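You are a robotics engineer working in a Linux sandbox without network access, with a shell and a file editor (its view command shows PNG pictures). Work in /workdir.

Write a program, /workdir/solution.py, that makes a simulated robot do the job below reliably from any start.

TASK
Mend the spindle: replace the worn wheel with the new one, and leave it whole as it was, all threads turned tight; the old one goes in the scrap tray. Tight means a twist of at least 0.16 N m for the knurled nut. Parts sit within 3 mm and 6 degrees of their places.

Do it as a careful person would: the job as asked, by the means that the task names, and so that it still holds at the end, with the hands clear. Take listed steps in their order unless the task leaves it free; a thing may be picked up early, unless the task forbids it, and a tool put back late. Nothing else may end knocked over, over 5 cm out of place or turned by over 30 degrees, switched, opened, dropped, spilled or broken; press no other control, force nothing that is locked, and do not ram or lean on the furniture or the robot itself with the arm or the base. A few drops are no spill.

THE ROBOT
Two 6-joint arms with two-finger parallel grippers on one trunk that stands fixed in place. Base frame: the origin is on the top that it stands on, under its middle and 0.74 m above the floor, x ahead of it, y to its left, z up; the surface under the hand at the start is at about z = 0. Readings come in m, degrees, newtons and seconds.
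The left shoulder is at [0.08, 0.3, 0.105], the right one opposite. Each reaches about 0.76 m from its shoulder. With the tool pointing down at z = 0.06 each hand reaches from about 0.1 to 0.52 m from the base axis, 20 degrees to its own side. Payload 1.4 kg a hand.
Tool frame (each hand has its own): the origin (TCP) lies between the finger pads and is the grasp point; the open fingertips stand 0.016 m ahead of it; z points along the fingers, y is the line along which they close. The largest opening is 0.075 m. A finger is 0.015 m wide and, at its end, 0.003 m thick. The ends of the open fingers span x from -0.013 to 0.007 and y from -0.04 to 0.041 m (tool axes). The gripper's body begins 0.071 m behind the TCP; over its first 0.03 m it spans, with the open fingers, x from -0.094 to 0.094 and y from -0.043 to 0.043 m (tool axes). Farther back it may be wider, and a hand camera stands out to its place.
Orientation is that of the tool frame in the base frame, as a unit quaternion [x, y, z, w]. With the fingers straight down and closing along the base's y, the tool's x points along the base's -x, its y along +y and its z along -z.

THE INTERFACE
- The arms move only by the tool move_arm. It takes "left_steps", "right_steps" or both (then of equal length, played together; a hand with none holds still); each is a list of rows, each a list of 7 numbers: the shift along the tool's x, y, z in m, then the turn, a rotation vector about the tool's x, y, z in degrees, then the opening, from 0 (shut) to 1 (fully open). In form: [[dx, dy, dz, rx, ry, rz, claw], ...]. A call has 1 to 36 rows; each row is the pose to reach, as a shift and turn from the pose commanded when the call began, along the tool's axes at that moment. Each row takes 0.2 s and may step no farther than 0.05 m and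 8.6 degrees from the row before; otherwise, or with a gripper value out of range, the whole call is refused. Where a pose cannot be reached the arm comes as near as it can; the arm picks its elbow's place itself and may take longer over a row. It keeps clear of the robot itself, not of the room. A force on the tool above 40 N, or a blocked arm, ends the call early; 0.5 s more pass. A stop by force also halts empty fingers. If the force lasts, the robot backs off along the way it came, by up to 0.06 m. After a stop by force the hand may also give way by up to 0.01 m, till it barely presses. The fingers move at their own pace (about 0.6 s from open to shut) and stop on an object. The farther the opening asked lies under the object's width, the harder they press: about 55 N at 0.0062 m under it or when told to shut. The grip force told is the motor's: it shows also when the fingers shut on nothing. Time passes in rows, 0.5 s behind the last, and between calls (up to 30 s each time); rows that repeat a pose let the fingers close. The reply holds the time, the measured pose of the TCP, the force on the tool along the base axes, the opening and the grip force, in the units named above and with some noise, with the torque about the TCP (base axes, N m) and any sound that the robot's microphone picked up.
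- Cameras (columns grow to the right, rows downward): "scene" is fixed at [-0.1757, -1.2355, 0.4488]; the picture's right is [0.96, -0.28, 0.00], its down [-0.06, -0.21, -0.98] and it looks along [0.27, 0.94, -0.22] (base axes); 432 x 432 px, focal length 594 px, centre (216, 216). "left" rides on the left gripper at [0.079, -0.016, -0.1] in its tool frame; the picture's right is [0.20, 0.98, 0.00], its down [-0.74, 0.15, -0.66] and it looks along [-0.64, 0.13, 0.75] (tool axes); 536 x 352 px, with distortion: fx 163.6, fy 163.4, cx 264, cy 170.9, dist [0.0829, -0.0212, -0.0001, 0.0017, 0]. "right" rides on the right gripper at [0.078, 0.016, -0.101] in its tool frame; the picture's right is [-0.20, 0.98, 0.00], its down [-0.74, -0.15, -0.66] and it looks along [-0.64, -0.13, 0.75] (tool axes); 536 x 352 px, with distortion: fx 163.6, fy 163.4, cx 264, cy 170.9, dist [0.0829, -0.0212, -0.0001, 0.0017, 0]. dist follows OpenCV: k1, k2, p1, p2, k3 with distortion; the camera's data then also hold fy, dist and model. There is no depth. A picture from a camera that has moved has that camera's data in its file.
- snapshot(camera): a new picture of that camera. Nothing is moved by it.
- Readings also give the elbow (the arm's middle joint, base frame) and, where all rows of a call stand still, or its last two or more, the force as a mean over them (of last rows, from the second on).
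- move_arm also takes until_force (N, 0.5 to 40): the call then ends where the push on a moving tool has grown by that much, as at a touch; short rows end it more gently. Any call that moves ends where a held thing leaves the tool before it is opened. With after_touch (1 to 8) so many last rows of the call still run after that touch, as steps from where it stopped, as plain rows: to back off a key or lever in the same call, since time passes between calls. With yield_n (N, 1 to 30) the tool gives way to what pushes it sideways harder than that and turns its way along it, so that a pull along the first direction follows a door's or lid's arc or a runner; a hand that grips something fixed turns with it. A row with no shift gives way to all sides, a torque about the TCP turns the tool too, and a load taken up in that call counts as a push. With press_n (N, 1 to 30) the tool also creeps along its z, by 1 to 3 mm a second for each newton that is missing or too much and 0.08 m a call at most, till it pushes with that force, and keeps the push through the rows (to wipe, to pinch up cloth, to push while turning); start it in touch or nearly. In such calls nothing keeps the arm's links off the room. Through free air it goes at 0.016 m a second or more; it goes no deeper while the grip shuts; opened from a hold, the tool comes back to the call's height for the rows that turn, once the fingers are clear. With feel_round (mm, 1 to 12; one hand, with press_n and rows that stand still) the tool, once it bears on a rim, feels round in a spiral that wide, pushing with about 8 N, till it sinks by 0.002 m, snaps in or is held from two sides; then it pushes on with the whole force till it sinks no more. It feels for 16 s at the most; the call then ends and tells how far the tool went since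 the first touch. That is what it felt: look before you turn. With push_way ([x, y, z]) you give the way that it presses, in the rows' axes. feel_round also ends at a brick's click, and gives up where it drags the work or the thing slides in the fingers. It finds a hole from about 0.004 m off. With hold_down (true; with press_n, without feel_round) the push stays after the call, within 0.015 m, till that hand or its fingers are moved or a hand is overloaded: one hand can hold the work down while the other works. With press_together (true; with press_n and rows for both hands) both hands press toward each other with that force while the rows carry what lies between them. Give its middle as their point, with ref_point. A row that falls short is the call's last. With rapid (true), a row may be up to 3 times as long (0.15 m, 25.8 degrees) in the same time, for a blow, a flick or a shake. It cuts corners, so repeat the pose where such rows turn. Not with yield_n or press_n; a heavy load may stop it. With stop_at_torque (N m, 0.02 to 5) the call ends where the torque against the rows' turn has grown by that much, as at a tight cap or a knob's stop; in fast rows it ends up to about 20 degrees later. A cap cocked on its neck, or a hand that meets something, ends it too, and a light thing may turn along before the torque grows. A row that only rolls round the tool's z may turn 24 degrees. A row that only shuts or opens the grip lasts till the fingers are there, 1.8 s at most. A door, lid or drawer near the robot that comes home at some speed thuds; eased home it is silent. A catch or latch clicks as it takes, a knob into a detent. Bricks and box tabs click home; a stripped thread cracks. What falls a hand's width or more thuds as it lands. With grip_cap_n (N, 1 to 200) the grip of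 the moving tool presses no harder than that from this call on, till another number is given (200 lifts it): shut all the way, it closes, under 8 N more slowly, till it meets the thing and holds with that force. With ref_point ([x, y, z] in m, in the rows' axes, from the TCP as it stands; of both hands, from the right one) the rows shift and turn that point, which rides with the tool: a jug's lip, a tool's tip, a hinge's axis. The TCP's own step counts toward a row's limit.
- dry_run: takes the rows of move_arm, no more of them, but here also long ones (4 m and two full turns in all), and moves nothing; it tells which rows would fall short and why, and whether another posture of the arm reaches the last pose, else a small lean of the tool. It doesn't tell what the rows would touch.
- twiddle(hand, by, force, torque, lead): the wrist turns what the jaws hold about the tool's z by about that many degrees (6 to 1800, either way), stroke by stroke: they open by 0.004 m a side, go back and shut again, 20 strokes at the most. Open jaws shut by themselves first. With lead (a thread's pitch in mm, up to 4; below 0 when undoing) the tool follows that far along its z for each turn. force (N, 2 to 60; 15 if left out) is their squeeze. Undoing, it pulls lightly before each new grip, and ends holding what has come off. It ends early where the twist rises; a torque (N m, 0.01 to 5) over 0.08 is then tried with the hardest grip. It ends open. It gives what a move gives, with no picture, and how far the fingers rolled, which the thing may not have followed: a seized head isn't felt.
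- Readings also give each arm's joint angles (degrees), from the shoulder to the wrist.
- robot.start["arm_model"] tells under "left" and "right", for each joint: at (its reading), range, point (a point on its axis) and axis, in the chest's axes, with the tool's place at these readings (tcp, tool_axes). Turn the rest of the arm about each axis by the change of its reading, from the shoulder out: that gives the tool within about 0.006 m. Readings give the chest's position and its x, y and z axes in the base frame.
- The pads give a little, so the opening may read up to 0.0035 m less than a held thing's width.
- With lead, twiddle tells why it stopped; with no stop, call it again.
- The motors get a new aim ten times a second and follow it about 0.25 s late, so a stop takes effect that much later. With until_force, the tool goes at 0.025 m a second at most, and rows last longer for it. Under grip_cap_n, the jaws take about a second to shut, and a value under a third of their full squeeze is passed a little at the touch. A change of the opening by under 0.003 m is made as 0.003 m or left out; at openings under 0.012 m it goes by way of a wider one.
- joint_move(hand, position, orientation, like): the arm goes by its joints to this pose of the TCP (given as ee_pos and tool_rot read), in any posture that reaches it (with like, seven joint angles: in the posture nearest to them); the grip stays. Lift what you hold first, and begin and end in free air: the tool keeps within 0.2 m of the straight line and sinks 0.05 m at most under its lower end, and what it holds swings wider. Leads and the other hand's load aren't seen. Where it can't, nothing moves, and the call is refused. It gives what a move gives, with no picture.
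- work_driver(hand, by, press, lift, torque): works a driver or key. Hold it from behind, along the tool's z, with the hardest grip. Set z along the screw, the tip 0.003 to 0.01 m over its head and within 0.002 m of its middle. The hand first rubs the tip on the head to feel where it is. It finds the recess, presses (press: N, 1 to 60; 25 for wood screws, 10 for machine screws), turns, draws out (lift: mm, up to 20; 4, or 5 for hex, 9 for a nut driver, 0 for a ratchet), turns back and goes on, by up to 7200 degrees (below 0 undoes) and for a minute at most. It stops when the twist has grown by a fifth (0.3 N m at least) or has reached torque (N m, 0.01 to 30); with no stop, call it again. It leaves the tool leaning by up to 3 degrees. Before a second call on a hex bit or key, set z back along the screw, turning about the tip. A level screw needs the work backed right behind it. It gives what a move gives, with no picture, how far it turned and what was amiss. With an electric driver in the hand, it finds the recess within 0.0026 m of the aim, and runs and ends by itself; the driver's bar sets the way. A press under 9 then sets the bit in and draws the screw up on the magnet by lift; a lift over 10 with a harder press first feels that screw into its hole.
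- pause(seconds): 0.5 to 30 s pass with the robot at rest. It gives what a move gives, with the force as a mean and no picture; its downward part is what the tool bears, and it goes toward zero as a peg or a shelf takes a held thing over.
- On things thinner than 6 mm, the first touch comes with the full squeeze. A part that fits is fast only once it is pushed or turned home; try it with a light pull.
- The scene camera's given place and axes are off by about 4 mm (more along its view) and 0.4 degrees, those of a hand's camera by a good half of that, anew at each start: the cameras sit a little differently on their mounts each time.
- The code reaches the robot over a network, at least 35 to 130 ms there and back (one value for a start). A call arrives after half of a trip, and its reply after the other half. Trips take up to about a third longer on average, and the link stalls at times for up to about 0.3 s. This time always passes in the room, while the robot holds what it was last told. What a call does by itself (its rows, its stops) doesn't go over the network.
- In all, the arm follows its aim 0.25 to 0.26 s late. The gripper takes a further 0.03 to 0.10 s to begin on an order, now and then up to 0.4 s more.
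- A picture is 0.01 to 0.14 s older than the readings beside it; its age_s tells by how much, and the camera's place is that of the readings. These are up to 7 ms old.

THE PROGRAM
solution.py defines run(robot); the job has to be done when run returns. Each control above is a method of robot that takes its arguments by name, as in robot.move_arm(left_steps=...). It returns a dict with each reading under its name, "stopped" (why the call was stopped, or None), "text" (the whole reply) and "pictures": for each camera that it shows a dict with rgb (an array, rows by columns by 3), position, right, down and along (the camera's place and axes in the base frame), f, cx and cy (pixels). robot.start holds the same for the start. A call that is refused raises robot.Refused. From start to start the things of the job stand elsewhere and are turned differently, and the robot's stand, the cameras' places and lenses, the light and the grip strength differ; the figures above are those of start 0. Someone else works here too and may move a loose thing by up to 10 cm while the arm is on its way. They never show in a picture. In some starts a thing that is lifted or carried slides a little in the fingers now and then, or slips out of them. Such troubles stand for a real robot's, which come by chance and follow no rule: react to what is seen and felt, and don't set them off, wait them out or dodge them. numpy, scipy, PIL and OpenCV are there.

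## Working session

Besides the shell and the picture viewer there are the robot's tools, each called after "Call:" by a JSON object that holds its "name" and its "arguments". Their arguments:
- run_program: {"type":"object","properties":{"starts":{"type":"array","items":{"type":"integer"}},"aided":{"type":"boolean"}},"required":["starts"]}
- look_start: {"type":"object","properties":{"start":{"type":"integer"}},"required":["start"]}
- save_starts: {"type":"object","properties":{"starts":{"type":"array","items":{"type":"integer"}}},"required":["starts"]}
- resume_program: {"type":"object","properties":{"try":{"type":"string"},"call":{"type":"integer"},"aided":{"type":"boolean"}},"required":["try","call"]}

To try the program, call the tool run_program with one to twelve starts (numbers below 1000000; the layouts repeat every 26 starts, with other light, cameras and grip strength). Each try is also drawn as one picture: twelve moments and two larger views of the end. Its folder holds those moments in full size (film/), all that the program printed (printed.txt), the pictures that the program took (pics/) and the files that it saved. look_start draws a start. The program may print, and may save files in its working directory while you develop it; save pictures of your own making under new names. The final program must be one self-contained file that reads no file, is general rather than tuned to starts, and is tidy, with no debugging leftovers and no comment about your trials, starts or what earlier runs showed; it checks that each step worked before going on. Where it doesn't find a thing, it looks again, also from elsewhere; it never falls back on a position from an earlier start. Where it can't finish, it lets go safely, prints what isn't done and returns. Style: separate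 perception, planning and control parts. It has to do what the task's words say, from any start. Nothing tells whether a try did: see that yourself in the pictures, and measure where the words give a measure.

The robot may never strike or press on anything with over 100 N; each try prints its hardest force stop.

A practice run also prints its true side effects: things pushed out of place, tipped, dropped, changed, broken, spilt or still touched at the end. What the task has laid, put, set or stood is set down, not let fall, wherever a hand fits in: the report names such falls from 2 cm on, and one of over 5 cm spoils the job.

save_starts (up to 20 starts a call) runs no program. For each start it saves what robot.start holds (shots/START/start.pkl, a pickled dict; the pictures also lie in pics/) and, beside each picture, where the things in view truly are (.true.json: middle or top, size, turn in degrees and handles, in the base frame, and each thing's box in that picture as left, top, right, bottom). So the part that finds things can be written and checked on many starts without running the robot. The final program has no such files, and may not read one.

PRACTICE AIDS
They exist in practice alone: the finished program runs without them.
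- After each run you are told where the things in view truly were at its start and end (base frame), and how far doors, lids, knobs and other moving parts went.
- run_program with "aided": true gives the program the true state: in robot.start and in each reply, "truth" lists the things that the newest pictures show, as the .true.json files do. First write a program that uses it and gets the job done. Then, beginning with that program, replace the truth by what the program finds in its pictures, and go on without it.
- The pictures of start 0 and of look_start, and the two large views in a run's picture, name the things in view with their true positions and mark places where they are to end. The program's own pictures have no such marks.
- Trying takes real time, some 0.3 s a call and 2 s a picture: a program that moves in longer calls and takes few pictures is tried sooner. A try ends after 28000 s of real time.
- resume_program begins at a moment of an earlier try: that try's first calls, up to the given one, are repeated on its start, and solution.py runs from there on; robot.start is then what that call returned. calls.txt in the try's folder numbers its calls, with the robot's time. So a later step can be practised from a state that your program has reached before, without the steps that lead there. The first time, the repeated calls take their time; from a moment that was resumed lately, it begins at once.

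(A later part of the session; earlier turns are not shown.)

View /workdir/v/a.png

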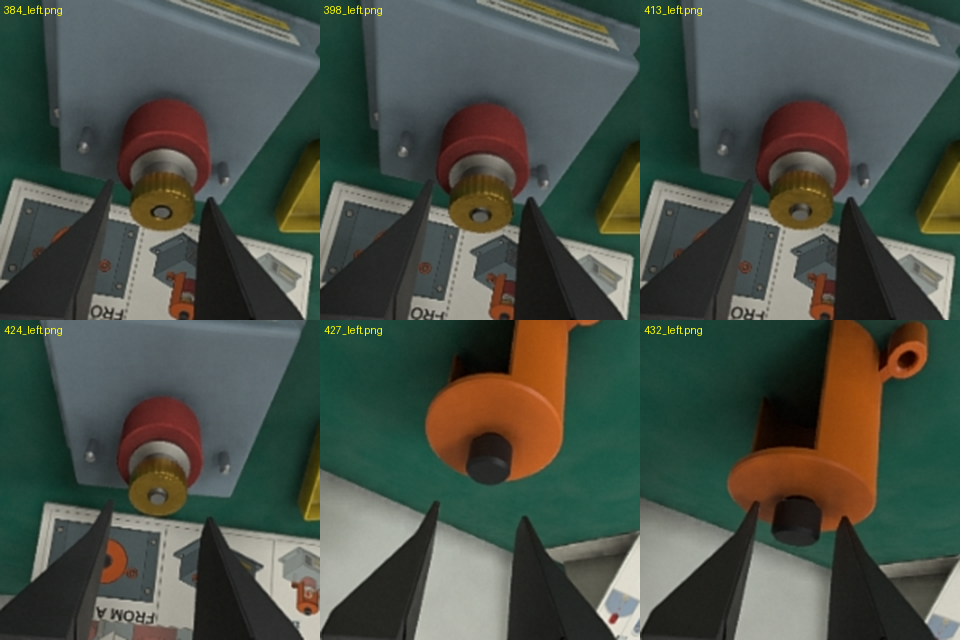

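Call:
{"name": "run_program", "arguments": {"starts": [195,196,197,198,199,200,201,202,203,204,205,206]}}

```text
start 195: the program ran to its end; ended at 729 s after 415 calls; force stops 0; side effects: none; picture: runs/054_start195/film.png
truly, at the start (base frame, m): new wheel middle [0.249, -0.339, 0.016], turned -159.0 degrees; wheel flange middle [0.2, -0.17, 0.113], turned -90.0 degrees; wheel guard middle [0.2, -0.17, 0.117], turned -90.0 degrees; knurled nut middle [0.2, -0.17, 0.127], turned -90.0 degrees; worn wheel middle [0.2, -0.17, 0.09], turned -90.0 degrees; scrap top [0.176, 0.129, 0.004], turned -78.0 degrees; leaflet middle [0.484, -0.078, 0.133], turned -88.0 degrees; scrap tray middle [0.176, 0.129, 0.015], turned -78.0 degrees; tumbler lid middle [0.22, 0.565, 0.011], turned -90.0 degrees; bowl nut middle [0.035, 0.42, 0.014], turned -90.0 degrees; thick washer middle [0.035, 0.485, 0.017], turned -90.0 degrees; coil spring middle [0.035, 0.53, 0.027], turned -90.0 degrees; spring board middle [0.035, 0.525, 0.01], turned -90.0 degrees
truly, at the end (base frame, m): wheel guard middle [0.2, -0.17, 0.117], turned -90.0 degrees; worn wheel middle [0.173, 0.131, 0.02], turned -59.0 degrees; scrap top [0.176, 0.129, 0.004], turned -78.0 degrees; tumbler lid middle [0.22, 0.565, 0.011], turned -90.0 degrees; bowl nut middle [0.035, 0.42, 0.014], turned -90.0 degrees; thick washer middle [0.035, 0.485, 0.017], turned -90.0 degrees; coil spring middle [0.035, 0.53, 0.027], turned -90.0 degrees; spring board middle [0.035, 0.525, 0.01], turned -90.0 degrees; guide pillar middle [0.099, -0.695, 0.053], turned -90.0 degrees; guide pillar middle [0.051, -0.695, 0.053], turned -90.0 degrees; die bush middle [0.18, -0.75, 0.011], turned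 -90.0 degrees; punch middle [0.051, -0.74, 0.034], turned -90.0 degrees; scrap tray middle [0.176, 0.129, 0.015], turned -78.0 degrees; die spring middle [0.245, -0.765, 0.015], turned -90.0 degrees; white tool block middle [0.075, -0.77, 0.013], turned -90.0 degrees
The new wheel is on, the nut is tight, the guard is back and the worn wheel lies in the scrap tray.

start 196: the program ran to its end; ended at 754 s after 418 calls; force stops 0; side effects: none; picture: runs/054_start196/film.png
truly, at the start (base frame, m): new wheel middle [0.225, -0.373, 0.016], turned -88.0 degrees; wheel flange middle [0.2, -0.17, 0.113], turned -90.0 degrees; wheel guard middle [0.2, -0.17, 0.117], turned -90.0 degrees; knurled nut middle [0.2, -0.17, 0.127], turned -90.0 degrees; worn wheel middle [0.2, -0.17, 0.09], turned -90.0 degrees; scrap top [0.163, 0.1, 0.004], turned -96.0 degrees; leaflet middle [0.429, -0.143, 0.133], turned -91.0 degrees; lid knob middle [0.15, 0.42, 0.01], turned -90.0 degrees; scrap tray middle [0.163, 0.1, 0.015], turned -96.0 degrees; tumbler lid middle [0.22, 0.565, 0.011], turned -90.0 degrees; spring board middle [0.035, 0.525, 0.01], turned -90.0 degrees
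truly, at the end (base frame, m): new wheel middle [0.2, -0.17, 0.09], turned -8.0 degrees; wheel flange middle [0.2, -0.17, 0.113], turned -90.0 degrees; wheel guard middle [0.2, -0.17, 0.117], turned -90.0 degrees; knurled nut middle [0.2, -0.17, 0.127], turned -54.0 degrees; worn wheel middle [0.162, 0.103, 0.02], turned -60.0 degrees; scrap top [0.163, 0.1, 0.004], turned -96.0 degrees; lid knob middle [0.15, 0.42, 0.01], turned -90.0 degrees; tumbler lid middle [0.22, 0.565, 0.011], turned -90.0 degrees; spring board middle [0.035, 0.525, 0.01], turned -90.0 degrees; guide pillar middle [0.099, -0.695, 0.053], turned -90.0 degrees; guide pillar middle [0.051, -0.695, 0.053], turned -90.0 degrees; punch middle [0.099, -0.74, 0.034], turned -90.0 degrees; die bush middle [0.18, -0.75, 0.011], turned -90.0 degrees; punch middle [0.051, -0.74, 0.034], turned -90.0 degrees; die spring middle [0.245, -0.765, 0.015], turned -90.0 degrees; white tool block middle [0.075, -0.77, 0.013], turned -90.0 degrees
The new wheel is on, the nut is tight, the guard is back and the worn wheel lies in the scrap tray.

start 197: the program ran to its end; ended at 742 s after 421 calls; force stops 0; side effects: none; picture: runs/054_start197/film.png
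truly, at the start (base frame, m): new wheel middle [0.21, -0.377, 0.016], turned 157.0 degrees; wheel flange middle [0.2, -0.17, 0.113], turned -90.0 degrees; wheel guard middle [0.2, -0.17, 0.117], turned -90.0 degrees; worn wheel middle [0.2, -0.17, 0.09], turned -90.0 degrees; scrap top [0.2, 0.055, 0.004], turned -72.0 degrees; leaflet middle [0.429, -0.094, 0.133], turned -86.0 degrees; lid knob middle [0.15, 0.42, 0.01], turned -90.0 degrees; scrap tray middle [0.2, 0.055, 0.015], turned -72.0 degrees; tumbler lid middle [0.22, 0.565, 0.011], turned -90.0 degrees
truly, at the end (base frame, m): new wheel middle [0.2, -0.17, 0.09], turned -104.0 degrees; wheel flange middle [0.2, -0.17, 0.113], turned -92.0 degrees; wheel guard middle [0.2, -0.17, 0.117], turned -90.0 degrees; worn wheel middle [0.2, 0.056, 0.02], turned -59.0 degrees; scrap top [0.2, 0.055, 0.004], turned -72.0 degrees; lid knob middle [0.15, 0.42, 0.01], turned -90.0 degrees; tumbler lid middle [0.22, 0.565, 0.011], turned -90.0 degrees; guide pillar middle [0.099, -0.695, 0.053], turned -90.0 degrees; guide pillar middle [0.051, -0.695, 0.053], turned -90.0 degrees; punch middle [0.099, -0.74, 0.034], turned -90.0 degrees; die bush middle [0.18, -0.75, 0.011], turned -90.0 degrees; punch middle [0.051, -0.74, 0.034], turned -90.0 degrees; die spring middle [0.245, -0.765, 0.015], turned -90.0 degrees; white tool block middle [0.075, -0.77, 0.013], turned -90.0 degrees; leaflet middle [0.429, -0.094, 0.133], turned -86.0 degrees; scrap tray middle [0.2, 0.055, 0.015], turned -72.0 degrees
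The new wheel is on, the nut is tight, the guard is back and the worn wheel lies in the scrap tray.

start 198: the program ran to its end; ended at 1126 s after 568 calls; force stops 0; side effects: none; picture: runs/054_start198/film.png
truly, at the start (base frame, m): new wheel middle [0.151, -0.248, 0.016], turned 80.0 degrees; wheel flange middle [0.15, -0.02, 0.113], turned -90.0 degrees; wheel guard middle [0.15, -0.02, 0.117], turned -90.0 degrees; knurled nut middle [0.15, -0.02, 0.127], turned -90.0 degrees; worn wheel middle [0.15, -0.02, 0.09], turned -90.0 degrees; scrap top [0.267, 0.262, 0.004], turned -51.0 degrees; scrap tray middle [0.267, 0.262, 0.015], turned -51.0 degrees; die spring middle [0.195, -0.615, 0.015], turned -90.0 degrees; die bush middle [0.13, -0.6, 0.011], turned -90.0 degrees; guide pillar middle [0.049, -0.545, 0.053], turned -90.0 degrees; punch middle [0.049, -0.59, 0.034], turned -90.0 degrees; guide pillar middle [0.001, -0.545, 0.053], turned -90.0 degrees; punch middle [0.001, -0.59, 0.034], turned -90.0 degrees; white tool block middle [0.025, -0.62, 0.013], turned -90.0 degrees; leaflet middle [0.36, -0.113, 0.133], turned -96.0 degrees
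truly, at the end (base frame, m): new wheel middle [0.138, -0.332, 0.016], turned 76.0 degrees; wheel guard middle [0.257, -0.427, 0.053], turned 170.0 degrees; knurled nut middle [0.166, 0.158, 0.007], turned -53.0 degrees; worn wheel middle [0.272, 0.267, 0.02], turned -30.0 degrees; scrap top [0.267, 0.262, 0.004], turned -51.0 degrees; guide pillar middle [0.049, -0.545, 0.053], turned -90.0 degrees; guide pillar middle [0.001, -0.545, 0.053], turned -90.0 degrees; die bush middle [0.13, -0.6, 0.011], turned -90.0 degrees; die spring middle [0.195, -0.615, 0.015], turned -90.0 degrees; punch middle [0.049, -0.59, 0.034], turned -90.0 degrees; scrap tray middle [0.267, 0.262, 0.015], turned -51.0 degrees; punch middle [0.001, -0.59, 0.034], turned -90.0 degrees; white tool block middle [0.025, -0.62, 0.013], turned -90.0 degrees; leaflet middle [0.36, -0.113, 0.133], turned -96.0 degrees
Trouble: the fingers did not get round the new wheel.
Trouble: the fingers did not get round the new wheel.
Trouble: the fingers did not get round the new wheel.
Trouble: the fingers did not get round the new wheel.
Trouble: the fingers did not get round the new wheel.
Trouble: the fingers did not get round the new wheel.
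Trouble: the fingers did not get round the new wheel.
Trouble: the fingers did not get round the new wheel.
Trouble: the fingers did not get round the new wheel.
Trouble: the fingers did not get round the new wheel.
Trouble: the fingers did not get round the new wheel.
Trouble: the fingers did not get round the new wheel.
Stopped: the new wheel could not be brought to the spindle.
Not done: new wheel to the spindle, flange to the spindle, nut to the spindle, guard to the spindle.

start 199: the program ran to its end; ended at 746 s after 417 calls; force stops 0; side effects: none; picture: runs/054_start199/film.png
truly, at the start (base frame, m): new wheel middle [0.247, -0.2, 0.016], turned -75.0 degrees; wheel flange middle [0.2, -0.07, 0.113], turned -90.0 degrees; wheel guard middle [0.2, -0.07, 0.117], turned -90.0 degrees; worn wheel middle [0.2, -0.07, 0.09], turned -90.0 degrees; scrap tray middle [0.244, 0.244, 0.015], turned -104.0 degrees; leaflet middle [0.451, -0.052, 0.133], turned -89.0 degrees; lid knob middle [0.15, 0.52, 0.01], turned -90.0 degrees; die spring middle [0.245, -0.665, 0.015], turned -90.0 degrees; die bush middle [0.18, -0.65, 0.011], turned -90.0 degrees; guide pillar middle [0.051, -0.595, 0.053], turned -90.0 degrees; punch middle [0.051, -0.64, 0.034], turned -90.0 degrees
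truly, at the end (base frame, m): new wheel middle [0.2, -0.07, 0.09], turned -96.0 degrees; wheel flange middle [0.2, -0.07, 0.113], turned -90.0 degrees; wheel guard middle [0.2, -0.07, 0.117], turned -90.0 degrees; worn wheel middle [0.245, 0.245, 0.02], turned -20.0 degrees; scrap top [0.245, 0.244, 0.004], turned -104.0 degrees; lid knob middle [0.15, 0.52, 0.01], turned -90.0 degrees; guide pillar middle [0.099, -0.595, 0.053], turned -90.0 degrees; guide pillar middle [0.051, -0.595, 0.053], turned -90.0 degrees; punch middle [0.099, -0.64, 0.034], turned -90.0 degrees; scrap tray middle [0.245, 0.244, 0.015], turned -104.0 degrees; die bush middle [0.18, -0.65, 0.011], turned -90.0 degrees; punch middle [0.051, -0.64, 0.034], turned -90.0 degrees; tumbler lid middle [0.22, 0.665, 0.011], turned -90.0 degrees; die spring middle [0.245, -0.665, 0.015], turned -90.0 degrees; white tool block middle [0.075, -0.67, 0.013], turned -90.0 degrees
The new wheel is on, the nut is tight, the guard is back and the worn wheel lies in the scrap tray.

start 200: the program ran to its end; ended at 720 s after 418 calls; force stops 0; side effects: none; picture: runs/054_start200/film.png
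truly, at the start (base frame, m): new wheel middle [0.142, -0.17, 0.016], turned -8.0 degrees; wheel flange middle [0.2, 0.03, 0.113], turned -90.0 degrees; wheel guard middle [0.2, 0.03, 0.117], turned -90.0 degrees; worn wheel middle [0.2, 0.03, 0.09], turned -90.0 degrees; scrap top [0.268, 0.26, 0.004], turned -80.0 degrees; scrap tray middle [0.268, 0.26, 0.015], turned -80.0 degrees; leaflet middle [0.395, -0.096, 0.133], turned -89.0 degrees; guide pillar middle [0.099, -0.495, 0.053], turned -90.0 degrees; die spring middle [0.245, -0.565, 0.015], turned -90.0 degrees; die bush middle [0.18, -0.55, 0.011], turned -90.0 degrees; punch middle [0.099, -0.54, 0.034], turned -90.0 degrees; guide pillar middle [0.051, -0.495, 0.053], turned -90.0 degrees; punch middle [0.051, -0.54, 0.034], turned -90.0 degrees; white tool block middle [0.075, -0.57, 0.013], turned -90.0 degrees
truly, at the end (base frame, m): new wheel middle [0.2, 0.03, 0.09], turned 62.0 degrees; wheel flange middle [0.2, 0.03, 0.113], turned -90.0 degrees; wheel guard middle [0.2, 0.03, 0.117], turned -90.0 degrees; worn wheel middle [0.27, 0.26, 0.02], turned -31.0 degrees; scrap top [0.268, 0.26, 0.004], turned -80.0 degrees; guide pillar middle [0.099, -0.495, 0.053], turned -90.0 degrees; punch middle [0.099, -0.54, 0.034], turned -90.0 degrees; guide pillar middle [0.051, -0.495, 0.053], turned -90.0 degrees; die bush middle [0.18, -0.55, 0.011], turned -90.0 degrees; die spring middle [0.245, -0.565, 0.015], turned -90.0 degrees; punch middle [0.051, -0.54, 0.034], turned -90.0 degrees; white tool block middle [0.075, -0.57, 0.013], turned -90.0 degrees; scrap tray middle [0.268, 0.26, 0.015], turned -80.0 degrees; leaflet middle [0.395, -0.096, 0.133], turned -89.0 degrees
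The new wheel is on, the nut is tight, the guard is back and the worn wheel lies in the scrap tray.

start 201: the program ran to its end; ended at 776 s after 425 calls; force stops 0; side effects: none; picture: runs/054_start201/film.png
truly, at the start (base frame, m): new wheel middle [0.094, -0.094, 0.016], turned -157.0 degrees; wheel flange middle [0.2, -0.07, 0.113], turned -90.0 degrees; wheel guard middle [0.2, -0.07, 0.117], turned -90.0 degrees; knurled nut middle [0.2, -0.07, 0.127], turned -90.0 degrees; worn wheel middle [0.2, -0.07, 0.09], turned -90.0 degrees; scrap tray middle [0.231, 0.223, 0.015], turned -71.0 degrees; leaflet middle [0.49, 0.013, 0.133], turned -99.0 degrees; lid knob middle [0.15, 0.52, 0.01], turned -90.0 degrees; tumbler lid middle [0.22, 0.665, 0.011], turned -90.0 degrees; bowl nut middle [0.035, 0.52, 0.014], turned -90.0 degrees
truly, at the end (base frame, m): new wheel middle [0.2, -0.07, 0.09], turned -97.0 degrees; wheel flange middle [0.2, -0.07, 0.113], turned -91.0 degrees; wheel guard middle [0.2, -0.07, 0.117], turned -90.0 degrees; knurled nut middle [0.2, -0.07, 0.127], turned -47.0 degrees; worn wheel middle [0.233, 0.225, 0.02], turned -79.0 degrees; lid knob middle [0.15, 0.52, 0.01], turned -90.0 degrees; guide pillar middle [0.099, -0.595, 0.053], turned -90.0 degrees; guide pillar middle [0.051, -0.595, 0.053], turned -90.0 degrees; bowl nut middle [0.035, 0.52, 0.014], turned -90.0 degrees; punch middle [0.099, -0.64, 0.034], turned -90.0 degrees; die bush middle [0.18, -0.65, 0.011], turned -90.0 degrees; scrap tray middle [0.231, 0.223, 0.015], turned -71.0 degrees; tumbler lid middle [0.22, 0.665, 0.011], turned -90.0 degrees; die spring middle [0.245, -0.665, 0.015], turned -90.0 degrees; punch middle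 [0.051, -0.64, 0.034], turned -90.0 degrees; spring board middle [0.035, 0.625, 0.01], turned -90.0 degrees
The new wheel is on, the nut is tight, the guard is back and the worn wheel lies in the scrap tray.

start 202: the program ran to its end; ended at 707 s after 415 calls; force stops 0; side effects: none; picture: runs/054_start202/film.png
truly, at the start (base frame, m): new wheel middle [0.212, -0.169, 0.016], turned 125.0 degrees; wheel guard middle [0.2, -0.02, 0.117], turned -90.0 degrees; worn wheel middle [0.2, -0.02, 0.09], turned -90.0 degrees; scrap tray middle [0.194, 0.172, 0.015], turned -112.0 degrees; leaflet middle [0.472, 0.097, 0.133], turned -76.0 degrees; lid knob middle [0.15, 0.57, 0.01], turned -90.0 degrees; die spring middle [0.245, -0.615, 0.015], turned -90.0 degrees; guide pillar middle [0.099, -0.545, 0.053], turned -90.0 degrees; bowl nut middle [0.035, 0.57, 0.014], turned -90.0 degrees; guide pillar middle [0.051, -0.545, 0.053], turned -90.0 degrees; tumbler lid middle [0.22, 0.715, 0.011], turned -90.0 degrees; thick washer middle [0.035, 0.635, 0.017], turned -90.0 degrees
truly, at the end (base frame, m): new wheel middle [0.2, -0.02, 0.09], turned 156.0 degrees; wheel flange middle [0.2, -0.02, 0.113], turned -90.0 degrees; wheel guard middle [0.2, -0.02, 0.117], turned -90.0 degrees; worn wheel middle [0.192, 0.174, 0.02], turned -90.0 degrees; guide pillar middle [0.099, -0.545, 0.053], turned -90.0 degrees; guide pillar middle [0.051, -0.545, 0.053], turned -90.0 degrees; lid knob middle [0.15, 0.57, 0.01], turned -90.0 degrees; punch middle [0.099, -0.59, 0.034], turned -90.0 degrees; die bush middle [0.18, -0.6, 0.011], turned -90.0 degrees; die spring middle [0.245, -0.615, 0.015], turned -90.0 degrees; punch middle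 [0.051, -0.59, 0.034], turned -90.0 degrees; bowl nut middle [0.035, 0.57, 0.014], turned -90.0 degrees; white tool block middle [0.075, -0.62, 0.013], turned -90.0 degrees; thick washer middle [0.035, 0.635, 0.017], turned -90.0 degrees; tumbler lid middle [0.22, 0.715, 0.011], turned -90.0 degrees; scrap tray middle [0.194, 0.172, 0.015], turned -112.0 degrees
The new wheel is on, the nut is tight, the guard is back and the worn wheel lies in the scrap tray.

start 203: the program ran to its end; ended at 737 s after 413 calls; force stops 0; side effects: none; picture: runs/054_start203/film.png
truly, at the start (base frame, m): new wheel middle [0.178, -0.221, 0.016], turned 87.0 degrees; wheel flange middle [0.2, -0.07, 0.113], turned -90.0 degrees; wheel guard middle [0.2, -0.07, 0.117], turned -90.0 degrees; knurled nut middle [0.2, -0.07, 0.127], turned -90.0 degrees; worn wheel middle [0.2, -0.07, 0.09], turned -90.0 degrees; leaflet middle [0.46, -0.167, 0.133], turned -74.0 degrees; scrap tray middle [0.217, 0.181, 0.015], turned -119.0 degrees; guide pillar middle [0.099, -0.595, 0.053], turned -90.0 degrees; die spring middle [0.245, -0.665, 0.015], turned -90.0 degrees; die bush middle [0.18, -0.65, 0.011], turned -90.0 degrees; guide pillar middle [0.051, -0.595, 0.053], turned -90.0 degrees; punch middle [0.099, -0.64, 0.034], turned -90.0 degrees; tumbler lid middle [0.22, 0.665, 0.011], turned -90.0 degrees; punch middle [0.051, -0.64, 0.034], turned -90.0 degrees
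truly, at the end (base frame, m): new wheel middle [0.2, -0.07, 0.09], turned 157.0 degrees; wheel flange middle [0.2, -0.07, 0.113], turned -90.0 degrees; wheel guard middle [0.2, -0.07, 0.117], turned -90.0 degrees; knurled nut middle [0.2, -0.07, 0.127], turned -48.0 degrees; worn wheel middle [0.218, 0.185, 0.02], turned -80.0 degrees; scrap top [0.217, 0.181, 0.004], turned -119.0 degrees; guide pillar middle [0.099, -0.595, 0.053], turned -90.0 degrees; guide pillar middle [0.051, -0.595, 0.053], turned -90.0 degrees; punch middle [0.099, -0.64, 0.034], turned -90.0 degrees; die bush middle [0.18, -0.65, 0.011], turned -90.0 degrees; die spring middle [0.245, -0.665, 0.015], turned -90.0 degrees; punch middle [0.051, -0.64, 0.034], turned -90.0 degrees; scrap tray middle [0.217, 0.181, 0.015], turned -119.0 degrees; white tool block middle [0.075, -0.67, 0.013], turned -90.0 degrees; leaflet middle [0.46, -0.167, 0.133], turned -74.0 degrees
The new wheel is on, the nut is tight, the guard is back and the worn wheel lies in the scrap tray.

start 204: the program ran to its end; ended at 777 s after 427 calls; force stops 0; side effects: none; picture: runs/054_start204/film.png
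truly, at the start (base frame, m): new wheel middle [0.183, -0.359, 0.016], turned -45.0 degrees; wheel flange middle [0.2, -0.17, 0.113], turned -90.0 degrees; wheel guard middle [0.2, -0.17, 0.117], turned -90.0 degrees; worn wheel middle [0.2, -0.17, 0.09], turned -90.0 degrees; scrap top [0.183, 0.056, 0.004], turned -91.0 degrees; leaflet middle [0.446, -0.204, 0.133], turned -90.0 degrees; scrap tray middle [0.183, 0.056, 0.015], turned -91.0 degrees; tumbler lid middle [0.22, 0.565, 0.011], turned -90.0 degrees
truly, at the end (base frame, m): new wheel middle [0.2, -0.17, 0.09], turned 75.0 degrees; wheel guard middle [0.2, -0.17, 0.117], turned -90.0 degrees; worn wheel middle [0.185, 0.059, 0.02], turned -59.0 degrees; scrap top [0.183, 0.056, 0.004], turned -91.0 degrees; guide pillar middle [0.099, -0.695, 0.053], turned -90.0 degrees; leaflet middle [0.446, -0.204, 0.133], turned -90.0 degrees; guide pillar middle [0.051, -0.695, 0.053], turned -90.0 degrees; punch middle [0.099, -0.74, 0.034], turned -90.0 degrees; die bush middle [0.18, -0.75, 0.011], turned -90.0 degrees; die spring middle [0.245, -0.765, 0.015], turned -90.0 degrees; punch middle [0.051, -0.74, 0.034], turned -90.0 degrees; white tool block middle [0.075, -0.77, 0.013], turned -90.0 degrees; scrap tray middle [0.183, 0.056, 0.015], turned -91.0 degrees
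Trouble: the guard does not lie as it did.
The new wheel is on, the nut is tight, the guard is back and the worn wheel lies in the scrap tray.

start 205: the program ran to its end; ended at 724 s after 427 calls; force stops 0; side effects: none; picture: runs/054_start205/film.png
truly, at the start (base frame, m): new wheel middle [0.229, -0.405, 0.016], turned 53.0 degrees; wheel guard middle [0.2, -0.17, 0.117], turned -90.0 degrees; worn wheel middle [0.2, -0.17, 0.09], turned -90.0 degrees; scrap top [0.152, 0.047, 0.004], turned -89.0 degrees; leaflet middle [0.419, -0.083, 0.133], turned -92.0 degrees; tumbler lid middle [0.22, 0.565, 0.011], turned -90.0 degrees; scrap tray middle [0.152, 0.047, 0.015], turned -89.0 degrees
truly, at the end (base frame, m): new wheel middle [0.2, -0.17, 0.09], turned 133.0 degrees; wheel guard middle [0.2, -0.17, 0.117], turned -90.0 degrees; worn wheel middle [0.152, 0.05, 0.02], turned -59.0 degrees; scrap top [0.152, 0.047, 0.004], turned -89.0 degrees; guide pillar middle [0.099, -0.695, 0.053], turned -90.0 degrees; guide pillar middle [0.051, -0.695, 0.053], turned -90.0 degrees; die bush middle [0.18, -0.75, 0.011], turned -90.0 degrees; punch middle [0.051, -0.74, 0.034], turned -90.0 degrees; die spring middle [0.245, -0.765, 0.015], turned -90.0 degrees; white tool block middle [0.075, -0.77, 0.013], turned -90.0 degrees; leaflet middle [0.419, -0.083, 0.133], turned -92.0 degrees
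Trouble: the fingers did not get round the new wheel.
The new wheel is on, the nut is tight, the guard is back and the worn wheel lies in the scrap tray.

start 206: the program ran to its end; ended at 710 s after 415 calls; force stops 0; side effects: none; picture: runs/054_start206/film.png
truly, at the start (base frame, m): new wheel middle [0.177, -0.456, 0.016], turned -6.0 degrees; wheel guard middle [0.2, -0.17, 0.117], turned -90.0 degrees; worn wheel middle [0.2, -0.17, 0.09], turned -90.0 degrees; scrap top [0.342, 0.087, 0.004], turned -66.0 degrees; leaflet middle [0.464, -0.268, 0.133], turned -93.0 degrees; scrap tray middle [0.342, 0.087, 0.015], turned -66.0 degrees; lid knob middle [0.15, 0.42, 0.01], turned -90.0 degrees; tumbler lid middle [0.22, 0.565, 0.011], turned -90.0 degrees; bowl nut middle [0.035, 0.42, 0.014], turned -90.0 degrees; thick washer middle [0.035, 0.485, 0.017], turned -90.0 degrees; coil spring middle [0.035, 0.53, 0.027], turned -90.0 degrees; spring board middle [0.035, 0.525, 0.01], turned -90.0 degrees
truly, at the end (base frame, m): new wheel middle [0.2, -0.17, 0.09], turned 104.0 degrees; wheel guard middle [0.2, -0.17, 0.117], turned -90.0 degrees; worn wheel middle [0.343, 0.09, 0.02], turned -80.0 degrees; scrap top [0.342, 0.087, 0.004], turned -66.0 degrees; lid knob middle [0.15, 0.42, 0.01], turned -90.0 degrees; tumbler lid middle [0.22, 0.565, 0.011], turned -90.0 degrees; bowl nut middle [0.035, 0.42, 0.014], turned -90.0 degrees; thick washer middle [0.035, 0.485, 0.017], turned -90.0 degrees; coil spring middle [0.035, 0.53, 0.027], turned -90.0 degrees; spring board middle [0.035, 0.525, 0.01], turned -90.0 degrees; guide pillar middle [0.099, -0.695, 0.053], turned -90.0 degrees; leaflet middle [0.464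, -0.268, 0.133], turned -93.0 degrees; guide pillar middle [0.051, -0.695, 0.053], turned -90.0 degrees; die bush middle [0.18, -0.75, 0.011], turned -90.0 degrees; punch middle [0.051, -0.74, 0.034], turned -90.0 degrees; die spring middle [0.245, -0.765, 0.015], turned -90.0 degrees
The new wheel is on, the nut is tight, the guard is back and the worn wheel lies in the scrap tray.
```

```bash
cd /workdir && sed -n '195,300p' runs/054_start198/calls.txt | awk '{printf "%s:%s:%s ", $1,$2,substr($4,1,4)} END {print ""}'; ls runs/054_start198/pics/*.png | sed 's/.*\///' | tr '\n' ' '; cat f11.py; cat mk.py; cat src/dev.py
```

```text
195:366.9:move 196:367.8:move 197:368.6:move 198:369.4:move 199:371.2:move 200:371.3:snap 201:372.8:move 202:378.5:move 203:378.6:snap 204:395.4:move 205:396.2:move 206:397.2:move 207:400.5:move 208:400.6:snap 209:402.7:move 210:403.7:move 211:405.5:move 212:407.3:move 213:408.1:join 214:409.9:move 215:410.0:snap 216:419.4:move 217:421.1:move 218:421.2:snap 219:423.3:move 220:425.1:move 221:426.9:move 222:427.7:join 223:429.5:move 224:429.6:snap 225:439.4:move 226:441.0:move 227:441.1:snap 228:443.3:move 229:444.3:move 230:446.0:move 231:447.9:move 232:448.7:join 233:450.5:move 234:450.6:snap 235:459.6:move 236:461.2:move 237:461.3:snap 238:463.5:move 239:464.5:move 240:465.5:move 241:467.2:move 242:469.1:move 243:469.9:join 244:471.7:move 245:471.8:snap 246:481.5:move 247:483.1:move 248:483.2:snap 249:485.4:move 250:486.4:move 251:488.1:move 252:489.9:move 253:490.8:join 254:492.6:move 255:492.7:snap 256:502.4:move 257:504.1:move 258:504.2:snap 259:506.3:move 260:507.3:move 261:509.0:move 262:510.8:move 263:511.6:join 264:513.5:move 265:513.6:snap 266:523.2:move 267:524.9:move 268:525.0:snap 269:527.1:move 270:528.4:move 271:529.4:move 272:531.1:move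 273:532.9:move 274:533.8:join 275:535.6:move 276:535.7:snap 277:545.4:move 278:547.0:move 279:547.1:snap 280:549.3:move 281:550.3:move 282:552.0:move 283:553.8:move 284:554.7:join 285:556.5:move 286:556.6:snap 287:566.0:move 288:567.7:move 289:567.8:snap 290:569.9:move 291:571.0:move 292:572.0:move 293:573.6:move 294:575.5:move 295:576.3:join 296:578.1:move 297:578.2:snap 298:587.7:move 299:589.4:move 300:589.5:snap 
000_left.png 000_right.png 000_scene.png 006_left.png 009_left.png 011_left.png 014_left.png 016_left.png 019_right.png 021_right.png 024_right.png 026_right.png 028_right.png 030_scene.png 035_right.png 039_right.png 042_right.png 045_right.png 055_right.png 059_right.png 063_right.png 066_right.png 088_right.png 110_right.png 130_right.png 155_right.png 173_right.png 176_right.png 185_right.png 188_right.png 193_right.png 199_right.png 201_right.png 211_right.png 215_left.png 219_left.png 223_left.png 225_left.png 235_left.png 238_left.png 244_right.png 251_right.png 255_right.png 261_right.png 264_right.png 272_right.png 275_right.png 284_right.png 287_right.png 295_right.png 298_right.png 305_right.png 309_right.png 317_right.png 320_right.png 328_right.png 331_right.png 339_right.png 343_right.png 350_right.png 353_right.png 362_right.png 365_right.png 372_right.png 376_right.png 383_right.png 386_right.png 393_right.png 397_right.png 404_right.png 407_right.png 415_right.png 419_right.png 426_right.png 429_right.png 436_right.png 440_right.png 446_right.png 449_right.png 457_right.png 461_right.png 468_right.png 471_right.png 478_right.png 481_right.png 489_right.png 492_right.png 501_right.png 504_right.png 512_right.png 515_right.png 522_right.png 525_right.png 533_right.png 537_right.png 545_right.png 548_right.png 557_right.png 560_right.png 570_right.png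 573_right.png 580_right.png 583_right.png 590_right.png 594_right.png 601_right.png 604_right.png 611_right.png 614_right.png 621_right.png from dl import *
n,s=int(sys.argv[1]),int(sys.argv[2]);R=Run(n,s);ims=[]
for k in map(int,sys.argv[3:]):
    im=big(R.p(k),1).copy();cv2.putText(im,str(k),(5,20),0,.7,(0,255,255),2);ims.append(im)
while len(ims)%3: ims.append(ims[0]*0)
cv2.imwrite('v/a.png',np.vstack([np.hstack(ims[i:i+3]) for i in range(0,len(ims),3)]))
"""mk.py dev | final | resume RUN START CALL [extra.py]"""
import sys,glob,pickle,base64,zlib
src=''.join(open(f).read() for f in sorted(glob.glob('/workdir/src/p*.py')))
m=sys.argv[1]
if m=='final': out=''.join(l for l in src.splitlines(True) if not l.rstrip().endswith('#dbg'))
else:
    out=src
    if m=='resume':
        ck=pickle.load(open(glob.glob(f'/workdir/runs/{int(sys.argv[2]):03d}_start{sys.argv[3]}/log.pkl')[0],'rb'))['ck'];print(list(ck))
        out+=f'_BLOB = {base64.b64encode(zlib.compress(ck[int(sys.argv[4])]))!r}\n_Job = Job\n_run0 = run\ndef run(robot):\n    global Job\n    j = restore(robot, _BLOB); Job = lambda r: j\n    _run0(robot)\n'
    for f in sys.argv[2:]:
        if f.endswith('.py'): out+=open(f).read()
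    out+=open('/workdir/src/dev.py').read()
compile(out,'s','exec');open('/workdir/solution.py','w').write(out);print(len(out.splitlines()),'lines')
import pickle as _pk, time as _tm, traceback as _tb
np.set_printoptions(precision=4, suppress=True, linewidth=200, legacy="1.25")
_LOG, _TXT, _FITS, _ST = [], [], [], {"n": 0, "t": 0, "truth": {}}
def note(*a): _TXT.append(f"[{_ST['n']} {_ST['t']:.0f}s] " + " ".join(str(x) for x in a))
def fmt(T): return f"{(T[:3,3]*1e3).round(1)} z{np.degrees(T[:2,2]).round(1)} yaw {heading(T[:3,0]):.1f}"
def tru(n):
    t = _ST["truth"].get({"guard": "wheel guard", "nut": "knurled nut", "flange": "wheel flange", "tray": "scrap tray"}.get(n, n))
    return f"T{t['centre'][:2]} foot {t['foot_top_z'][0]} yaw {t['yaw']:.0f} tilt {t['tilt']}" if t else ""
_CK = {}
def checkpoint(j):
    b = j.bench
    _CK[_ST["n"]] = _pk.dumps(dict(start={k: v for k, v in j.hand.robot.start.items() if k not in ("pictures", "truth")}, todo=len(j.to_do), hand=j.hand.side, spindle=b.spindle, leaflets=b.leaflets, bare=b.bare, lost=b.lost, ud=[k for k, v in {**b.stack, **b.loose}.items() if getattr(v[0], "roll", 0)], stack={k: v[1] for k, v in b.stack.items()}, loose={k: v[1] for k, v in b.loose.items()},
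        hands=[dict({k: v for k, v in h.__dict__.items() if k not in ("robot", "bench", "told", "arm", "other", "part", "gripped", "reply")}, base=h.arm.base, part=h.part and h.part.name, reply={k: v for k, v in h.reply.items() if k not in ("pictures", "truth")}) for h in j.hands]))
def restore(robot, blob):
    import base64, zlib
    d = _pk.loads(zlib.decompress(base64.b64decode(blob))); N = {t.name: t for t in (*STACK, NEW_WHEEL, TRAY)}
    N.update({k: turned_over(N[k]) for k in d.get("ud", [])})
    pic = dict(rgb=np.zeros((4, 4, 3)), f=1, cx=0, cy=0, right=EX, down=EY, along=EZ, position=EX)
    robot.start = dict(d["start"], pictures=dict(left=pic, right=pic)); j = Job(robot); b = j.bench
    b.spindle, b.leaflets, b.bare = d["spindle"], d["leaflets"], d["bare"]; b.stack = {k: (N[k], v) for k, v in d["stack"].items()}; b.loose = {k: (N[k], v) for k, v in d["loose"].items()}
    b.lost = d.get("lost", {})
    for h, s in zip(j.hands, d["hands"]):
        h.arm.base = s.pop("base"); h.__dict__.update(s); h.gripped = h.part = N.get(s["part"])
        if h.side == d["hand"]: j.hand = h
    j.to_do = j.to_do[len(j.to_do) - d["todo"]:]; j.lookout.survey = lambda: None
    return j
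_STD = {h+k for h in ('left_','right_') for k in ('ee_pos','tool_rot','wrist_force','wrist_torque','width','gripper_force','joint angles','elbow','mean force')} | {'text','clock','truth','pictures','chest position','chest axes','stopped','taken','stops so far',"left joints allow a turn about the tool's z of","right joints allow a turn about the tool's z of"}
class _Rec:
    def __init__(s, r):
        s._r = r; s.start = r.start; s.Refused = r.Refused; s._see(r.start); _LOG.append(dict(n=0, name="start", kw={}, r=r.start))
    def _see(s, r):
        for t in r.get("truth", []): _ST["truth"][t["name"]] = t
        for c, p in r.get("pictures", {}).items(): p["id"] = (_ST["n"], c)
    def __getattr__(s, name):
        def call(**kw):
            r = getattr(s._r, name)(**kw); _ST["n"] += 1; _ST["t"] = r.get("clock", _ST["t"]); s._see(r)
            _LOG.append(dict(n=_ST["n"], name=name, kw=kw, r=r))
            ex = [l for l in r["text"].split("\n") if l.split(":")[0] not in _STD]
            if ex: note("EXTRA", ex)
            return r
        return call
_pi = Picture.__init__
def _pinit(s, d): _pi(s, d); s.id = d.get("id")
Picture.__init__ = _pinit
_VIEWS = []
_hl = Hand.look
def _hlook(h):
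    v = _hl(h); b = h.bench
    _VIEWS.append(dict(id=v.picture.id, camera=v.camera, mount=h.mount, width=h.width, part=h.part and h.part.name, held=h.held, spindle=b.spindle, leaflets=b.leaflets, stack={k: x[1] for k, x in b.stack.items()}, loose={k: x[1] for k, x in b.loose.items()}))
    return v
Hand.look = _hlook
_run = run
def run(robot):
    t0 = _tm.time()
    try: _run(_Rec(robot))
    except Exception:
        note(_tb.format_exc()); print(_tb.format_exc()[-400:])
    finally:
        note("real", round(_tm.time() - t0))
        open("notes.txt", "w").write("\n".join(_TXT) + "\n"); _pk.dump(dict(log=_LOG, views=_VIEWS, ck=_CK), open("log.pkl", "wb"))
```

View /workdir/runs/054_start198/film.png

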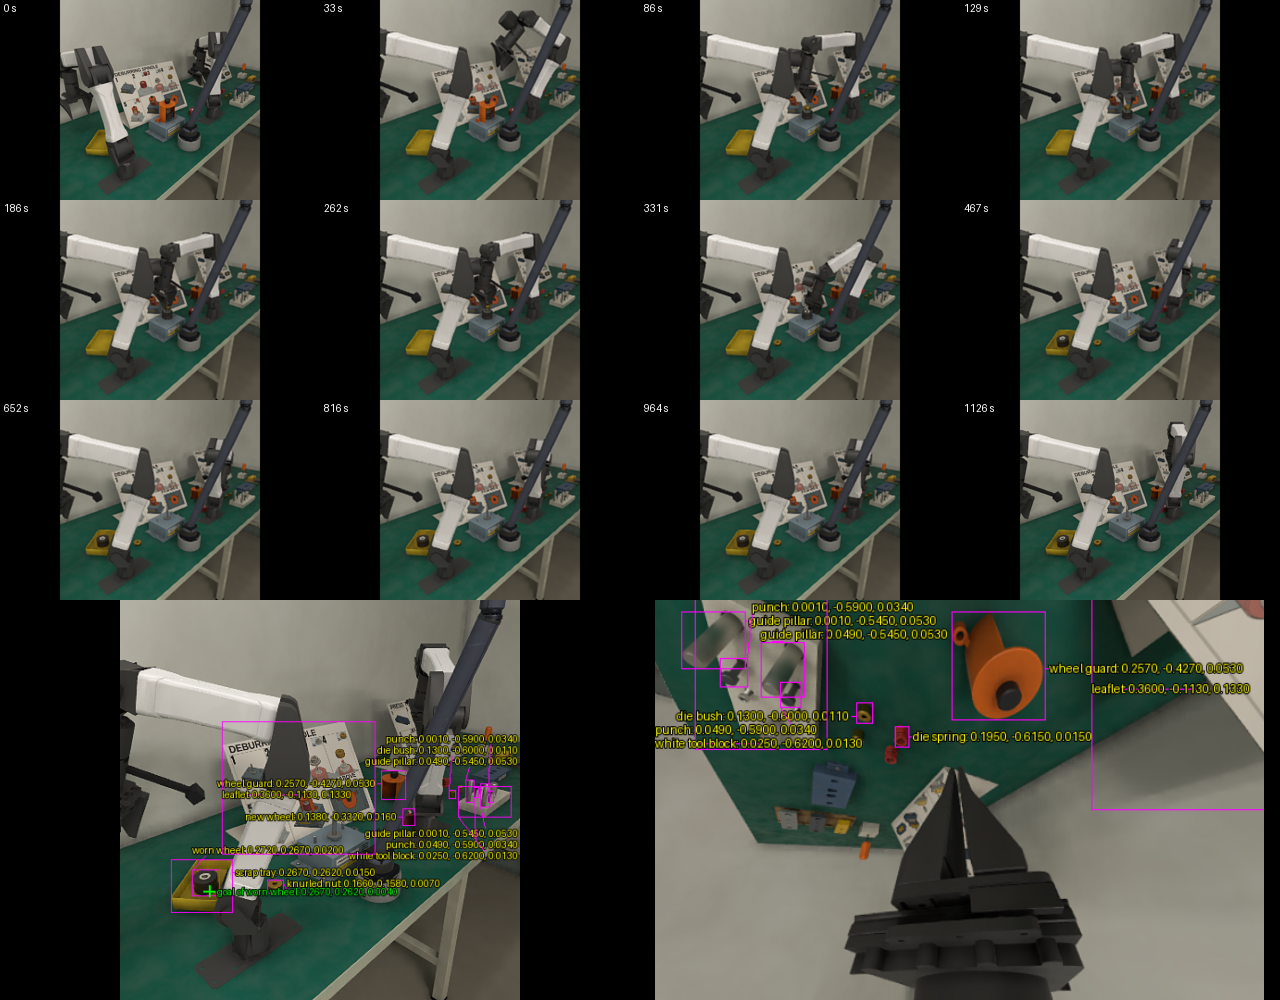

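```bash
cd /workdir && cat src/p7_lookout.py
```

```text
class Lookout:
    """Takes the pictures and keeps the bench up to date with them."""

    # Postures for looking round: the heading toward the other arm, the reach, the height and the tilt.
    POSTS = ((-45, 0.2, 0.23, 20), (0, 0.2, 0.23, 20), (30, 0.17, 0.205, 14), (75, 0.18, 0.24, 22),
             (55, 0.2, 0.3, 36))
    MORE_POSTS = ((-85, 0.18, 0.24, 22), (-25, 0.17, 0.205, 14), (60, 0.17, 0.205, 14), (110, 0.18, 0.24, 22))

    def __init__(self, robot, hands, bench):
        self.robot, self.hands, self.bench = robot, hands, bench
        # The pictures of the first look round, each with the joint readings.
        self.shots = {hand: [] for hand in hands}

    def tour(self, hand, posts):
        """Bring the hand to each of the postures that it can get to."""
        hand.other.rest()
        if hand.part is None:
            hand.opening = FULL_OPENING
        for azimuth, *posture in posts:
            joints = hand.arm.posture(-azimuth * hand.outward, *posture)
            if hand.slack(joints) > -4:
                with suppress(NoWay):
                    hand.travel(joints)
                    yield hand

    def look_round(self):
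        """Take pictures all round, and calibrate the cameras on them, until they show the spindle."""
        for hand in self.hands:
            hand.move(pose(hand.now[:3, 3] * [1, 1, 0] + [-0.02, 0, 0.22], tool_axes(hand.joints[0], 25)), 0.15)
        for posts in (self.POSTS, self.MORE_POSTS):
            for hand, shots in self.shots.items():
                shots += [(hand.look().picture, hand.told.joints(hand.read)) for _ in self.tour(hand, posts)]
                hand.mount = find_mount([picture for picture, _ in shots], hand.mount)
            self.bench.spindle = find_spindle(self.first_views(*self.hands))
            if self.bench.spindle is not None:
                return
        raise Trouble("the spindle was not found")

    def first_views(self, *hands):
        return [hand_view(picture, hand.arm.tool(readings + hand.offset), hand.mount, FULL_OPENING)
                for hand in hands for picture, readings in self.shots[hand]]

    def calibrate_arms(self):
        """Place the spindle and the arms so that they agree with the first pictures."""
        for hand, shots in self.shots.items():
            tools = [find_bearing(view, hand.mount, self.bench.spindle) for view in self.first_views(hand)]
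            hand.bearings = [(readings, tool) for (_, readings), tool in zip(shots, tools) if tool is not None]
        hands = [hand for hand in self.hands if hand.bearings]
        if not hands:
            raise Trouble("the spindle could not be made out")
        middle = np.mean([calibrate(hand.told, hand.bearings)[0] for hand in hands], axis=0)
        self.bench.spindle = standing(middle[:3, 3], yaw_of(middle))
        for hand in hands:
            hand.recalibrate()
            note("  arm", hand.side, len(hand.bearings), hand.arm.base, hand.offset.round(1))  #dbg

    def survey(self):
        """Find the things of the job, and calibrate the cameras and the arms on the way."""
        self.look_round()
        for _ in range(2):
            self.calibrate_arms()
        bench, views = self.bench, self.first_views(*self.hands)
        bench.leaflets = find_leaflets(views, bench.spindle)
        bench.bare = np.any([bare_table(view) for view in views], axis=0)
        note("spindle", fmt(bench.spindle), tru("guard"), "leaflets", [fmt(l) for l in bench.leaflets], tru("leaflet"))  #dbg
        views.append(self.scene_view())
        for thing in (TRAY, NEW_WHEEL):
            if not self.find(thing, views):
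                self.seek(thing)
            # The table under a loose thing is free as soon as that is elsewhere.
            bench.bare |= around(bench.place_of(thing)[:3, 3], 1.6 * thing.mark.radius)

    def scene_view(self):
        picture = Picture(self.robot.snapshot(camera="scene")["pictures"]["scene"])
        return View(picture, picture.given)

    def find(self, thing, views, region=None, known=()):
        """Enter where the views show a loose thing, given the sightings `known`. False if they don't show it."""
        def sightings(method, things):
            return [sighting for view, face, (floor, cells) in product(views, things, floors)
                    for sighting in method(view, face, cells, floor)
                    if abs(floor - floor_at(bench, sighting.place)) < 0.015]

        bench = self.bench
        region = around(bench.spindle[:3, 3], WORK_RADIUS) if region is None else region
        floors = ((0.0, region), (HOUSING_TOP, region & around(bench.spindle[:3, 3], 0.09)))
        views = [view.behind(bench.things(thing)) for view in views]
        found = [*known, *sightings(search, faces(thing))]
        if thing is not TRAY and all(sighting.support < CERTAIN for sighting in found):
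            found += sightings(search_fallen, [FLANGE if thing.name == FLANGE.name else thing])
        if found:
            bench.enter(*likeliest(found, thing)[:2])
        note("  find", thing.name, [(fmt(s.place), round(s.support, 2), s.count, "UD" * getattr(s.thing, "roll", 0)) for s in sorted(found, key=likelihood)[::-1][:2]], tru(thing.name))  #dbg
        return bool(found)

    def seek(self, thing):
        """Look for a thing: on the spindle if a hand is there, near where it was lost, and then all round."""
        bench = self.bench
        point = bench.lost.get(thing.name, bench.spindle[:3, 3])
        hands = nearest(self.hands, point)
        for hand in hands:
            if thing is not TRAY and bench.from_shaft(hand.now) < 0.05:
                with suppress(Trouble):
                    self.height_on_spindle(hand, thing)
                    return
        rounds = [(hand, self.posts_near(hand, point)) for hand in hands if hand.arm.distance_to(point) < 0.5]
        for hand, posts in rounds + [(hand, sorted(self.POSTS + self.MORE_POSTS)) for hand in hands]:
            for _ in self.tour(hand, posts):
                if self.find(thing, [self.look(hand)], around(point, 0.25) | around(bench.spindle[:3, 3], WORK_RADIUS)):
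                    return
        if not self.find(thing, [self.scene_view()]):
            raise Trouble(f"the {thing.name} was not found")

    def glimpse(self, hand, part):
        """Where a lost part's colour shows on table that was bare, or None."""
        for _ in self.tour(hand, self.posts_near(hand, self.bench.lost[part.name])):
            spot = lone_patch(self.look(hand), part, self.bench.bare)
            if spot is not None:
                return spot
        return None

    @staticmethod
    def posts_near(hand, point):
        azimuth = -hand.outward * hand.arm.heading_to(point)
        reaches = np.clip(hand.arm.distance_to(point) - np.array([0.05, 0.12, 0.12]), 0.16, 0.35)
        return [(azimuth + aside, reach, 0.195, np.interp(reach, (0.16, 0.35), (13, 27)))
                for aside, reach in zip((0, -20, 20), reaches)]

    def miss(self, thing, view):
        """A loose thing is not where it was. One that isn't round needs a look of its own, even if it shows."""
        bench = self.bench
        if not self.find(thing, [view], around(bench.place_of(thing)[:3, 3], 0.16)) or not is_round(thing):
            bench.lost[thing.name] = bench.place_of(thing)[:3, 3]

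    def look(self, hand):
        """Take a picture; note how the held part sits, and which loose things have been moved."""
        view = hand.look()
        if hand.part is not None:
            held = None if hand.part.roll else find_in_hand(view, hand.part, hand.mount, hand.held)
            if held is not None:
                if apart(held, hand.held)[0] > 0.0025 or apart(held, hand.held)[1] > 3: note("SLID", fmt(hand.held), "->", fmt(held))  #dbg
                hand.held = held
            view = view.behind([(hand.part.solids, hand.load)])
        for thing, place in list(self.bench.loose.values()):
            if is_gone(view.behind(self.bench.things(thing)), thing, place):
                self.miss(thing, view)
        return view

    def look_at_spindle(self, hand, without=None):
        """Take a picture and correct the hand's pose by where the spindle shows."""
        stack = [(part, height) for part, height in self.bench.stack.values() if part is not without]
        for _ in range(2):
            view = self.look(hand)
            hidden = view.behind([(without.solids, self.bench.place_of(without))] if without else [])
            seen = find_spindle_again(hidden, self.bench.spindle, stack, hand.now)
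            if seen is not None:
                was = hand.now  #dbg
                hand.anchor(seen)
                note("  fix", ((hand.now - was)[:3, 3] * 1e3).round(1), turn_of(hand.now @ inverse(was)).round(1), *(("load", fmt(inverse(self.bench.spindle) @ hand.load), "held", fmt(hand.held), tru(hand.part.name)) if hand.part else ()))  #dbg
                return View(view.picture, hand.now @ hand.mount, view.screens)
        raise Trouble("the spindle could not be made out")

    def look_at(self, hand, thing):
        """The place of a loose thing that should be near the hand."""
        bench, place = self.bench, self.bench.place_of(thing)
        view = self.look(hand)
        guess = standing(place[:3, 3], yaw_of(place), floor_at(bench, place) if thing is not TRAY else 0.0)
        if thing is GUARD and (lean(place) > 3 or place[2, 3] > 0.02):
            sightings = [sight_fallen(view.behind(bench.things(thing)), thing, place, guess[2, 3])]
        else:
            sightings = [sight(view.behind(bench.things(thing)), face, guess, 0.006) for face in faces(thing)]
        best = likeliest(sightings, thing)
        note("  look at", thing.name, fmt(best.place), [(round(s.support, 2), s.count) for s in sightings], tru(thing.name))  #dbg
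        as_expected = apart(best.place, guess)[0] < max(0.006, 0.22 * thing.mark.radius)
        if convincing(best, FAIR if thing is GUARD else CERTAIN) and is_tipped(best.place) == is_tipped(place):
            bench.enter(best.thing, best.place)
        elif thing is not GUARD and convincing(best, WEAK if as_expected else FAIR):
            self.find(thing, [view], around(place[:3, 3], 0.05), [best])
        else:
            self.miss(thing, view)
        if thing.name in bench.lost or bench.as_it_lies(thing) is not thing:
            raise Trouble(f"the {thing.name} does not lie as it did")
        return bench.place_of(thing)

    def height_on_spindle(self, hand, part):
        """How high the foot of a part that should be on the spindle is."""
        bench = self.bench
        if part.name not in bench.stack:
            bench.enter_on_spindle(part, part.seat)
        with suppress(Trouble):
            view = self.look_at_spindle(hand, without=part)
            for heights in ([bench.stack[part.name][1]], np.arange(part.seat, part.entry + 0.005, 0.005)):
                place = find_on_spindle(view, part, bench.spindle, heights)
                if place is not None:
                    bench.enter_on_spindle(part, max(place[2, 3], part.seat))
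                    return bench.stack[part.name][1]
        bench.forget(part)
        bench.lost[part.name] = bench.spindle[:3, 3]
        raise Trouble(f"the {part.name} is not on the spindle")
```

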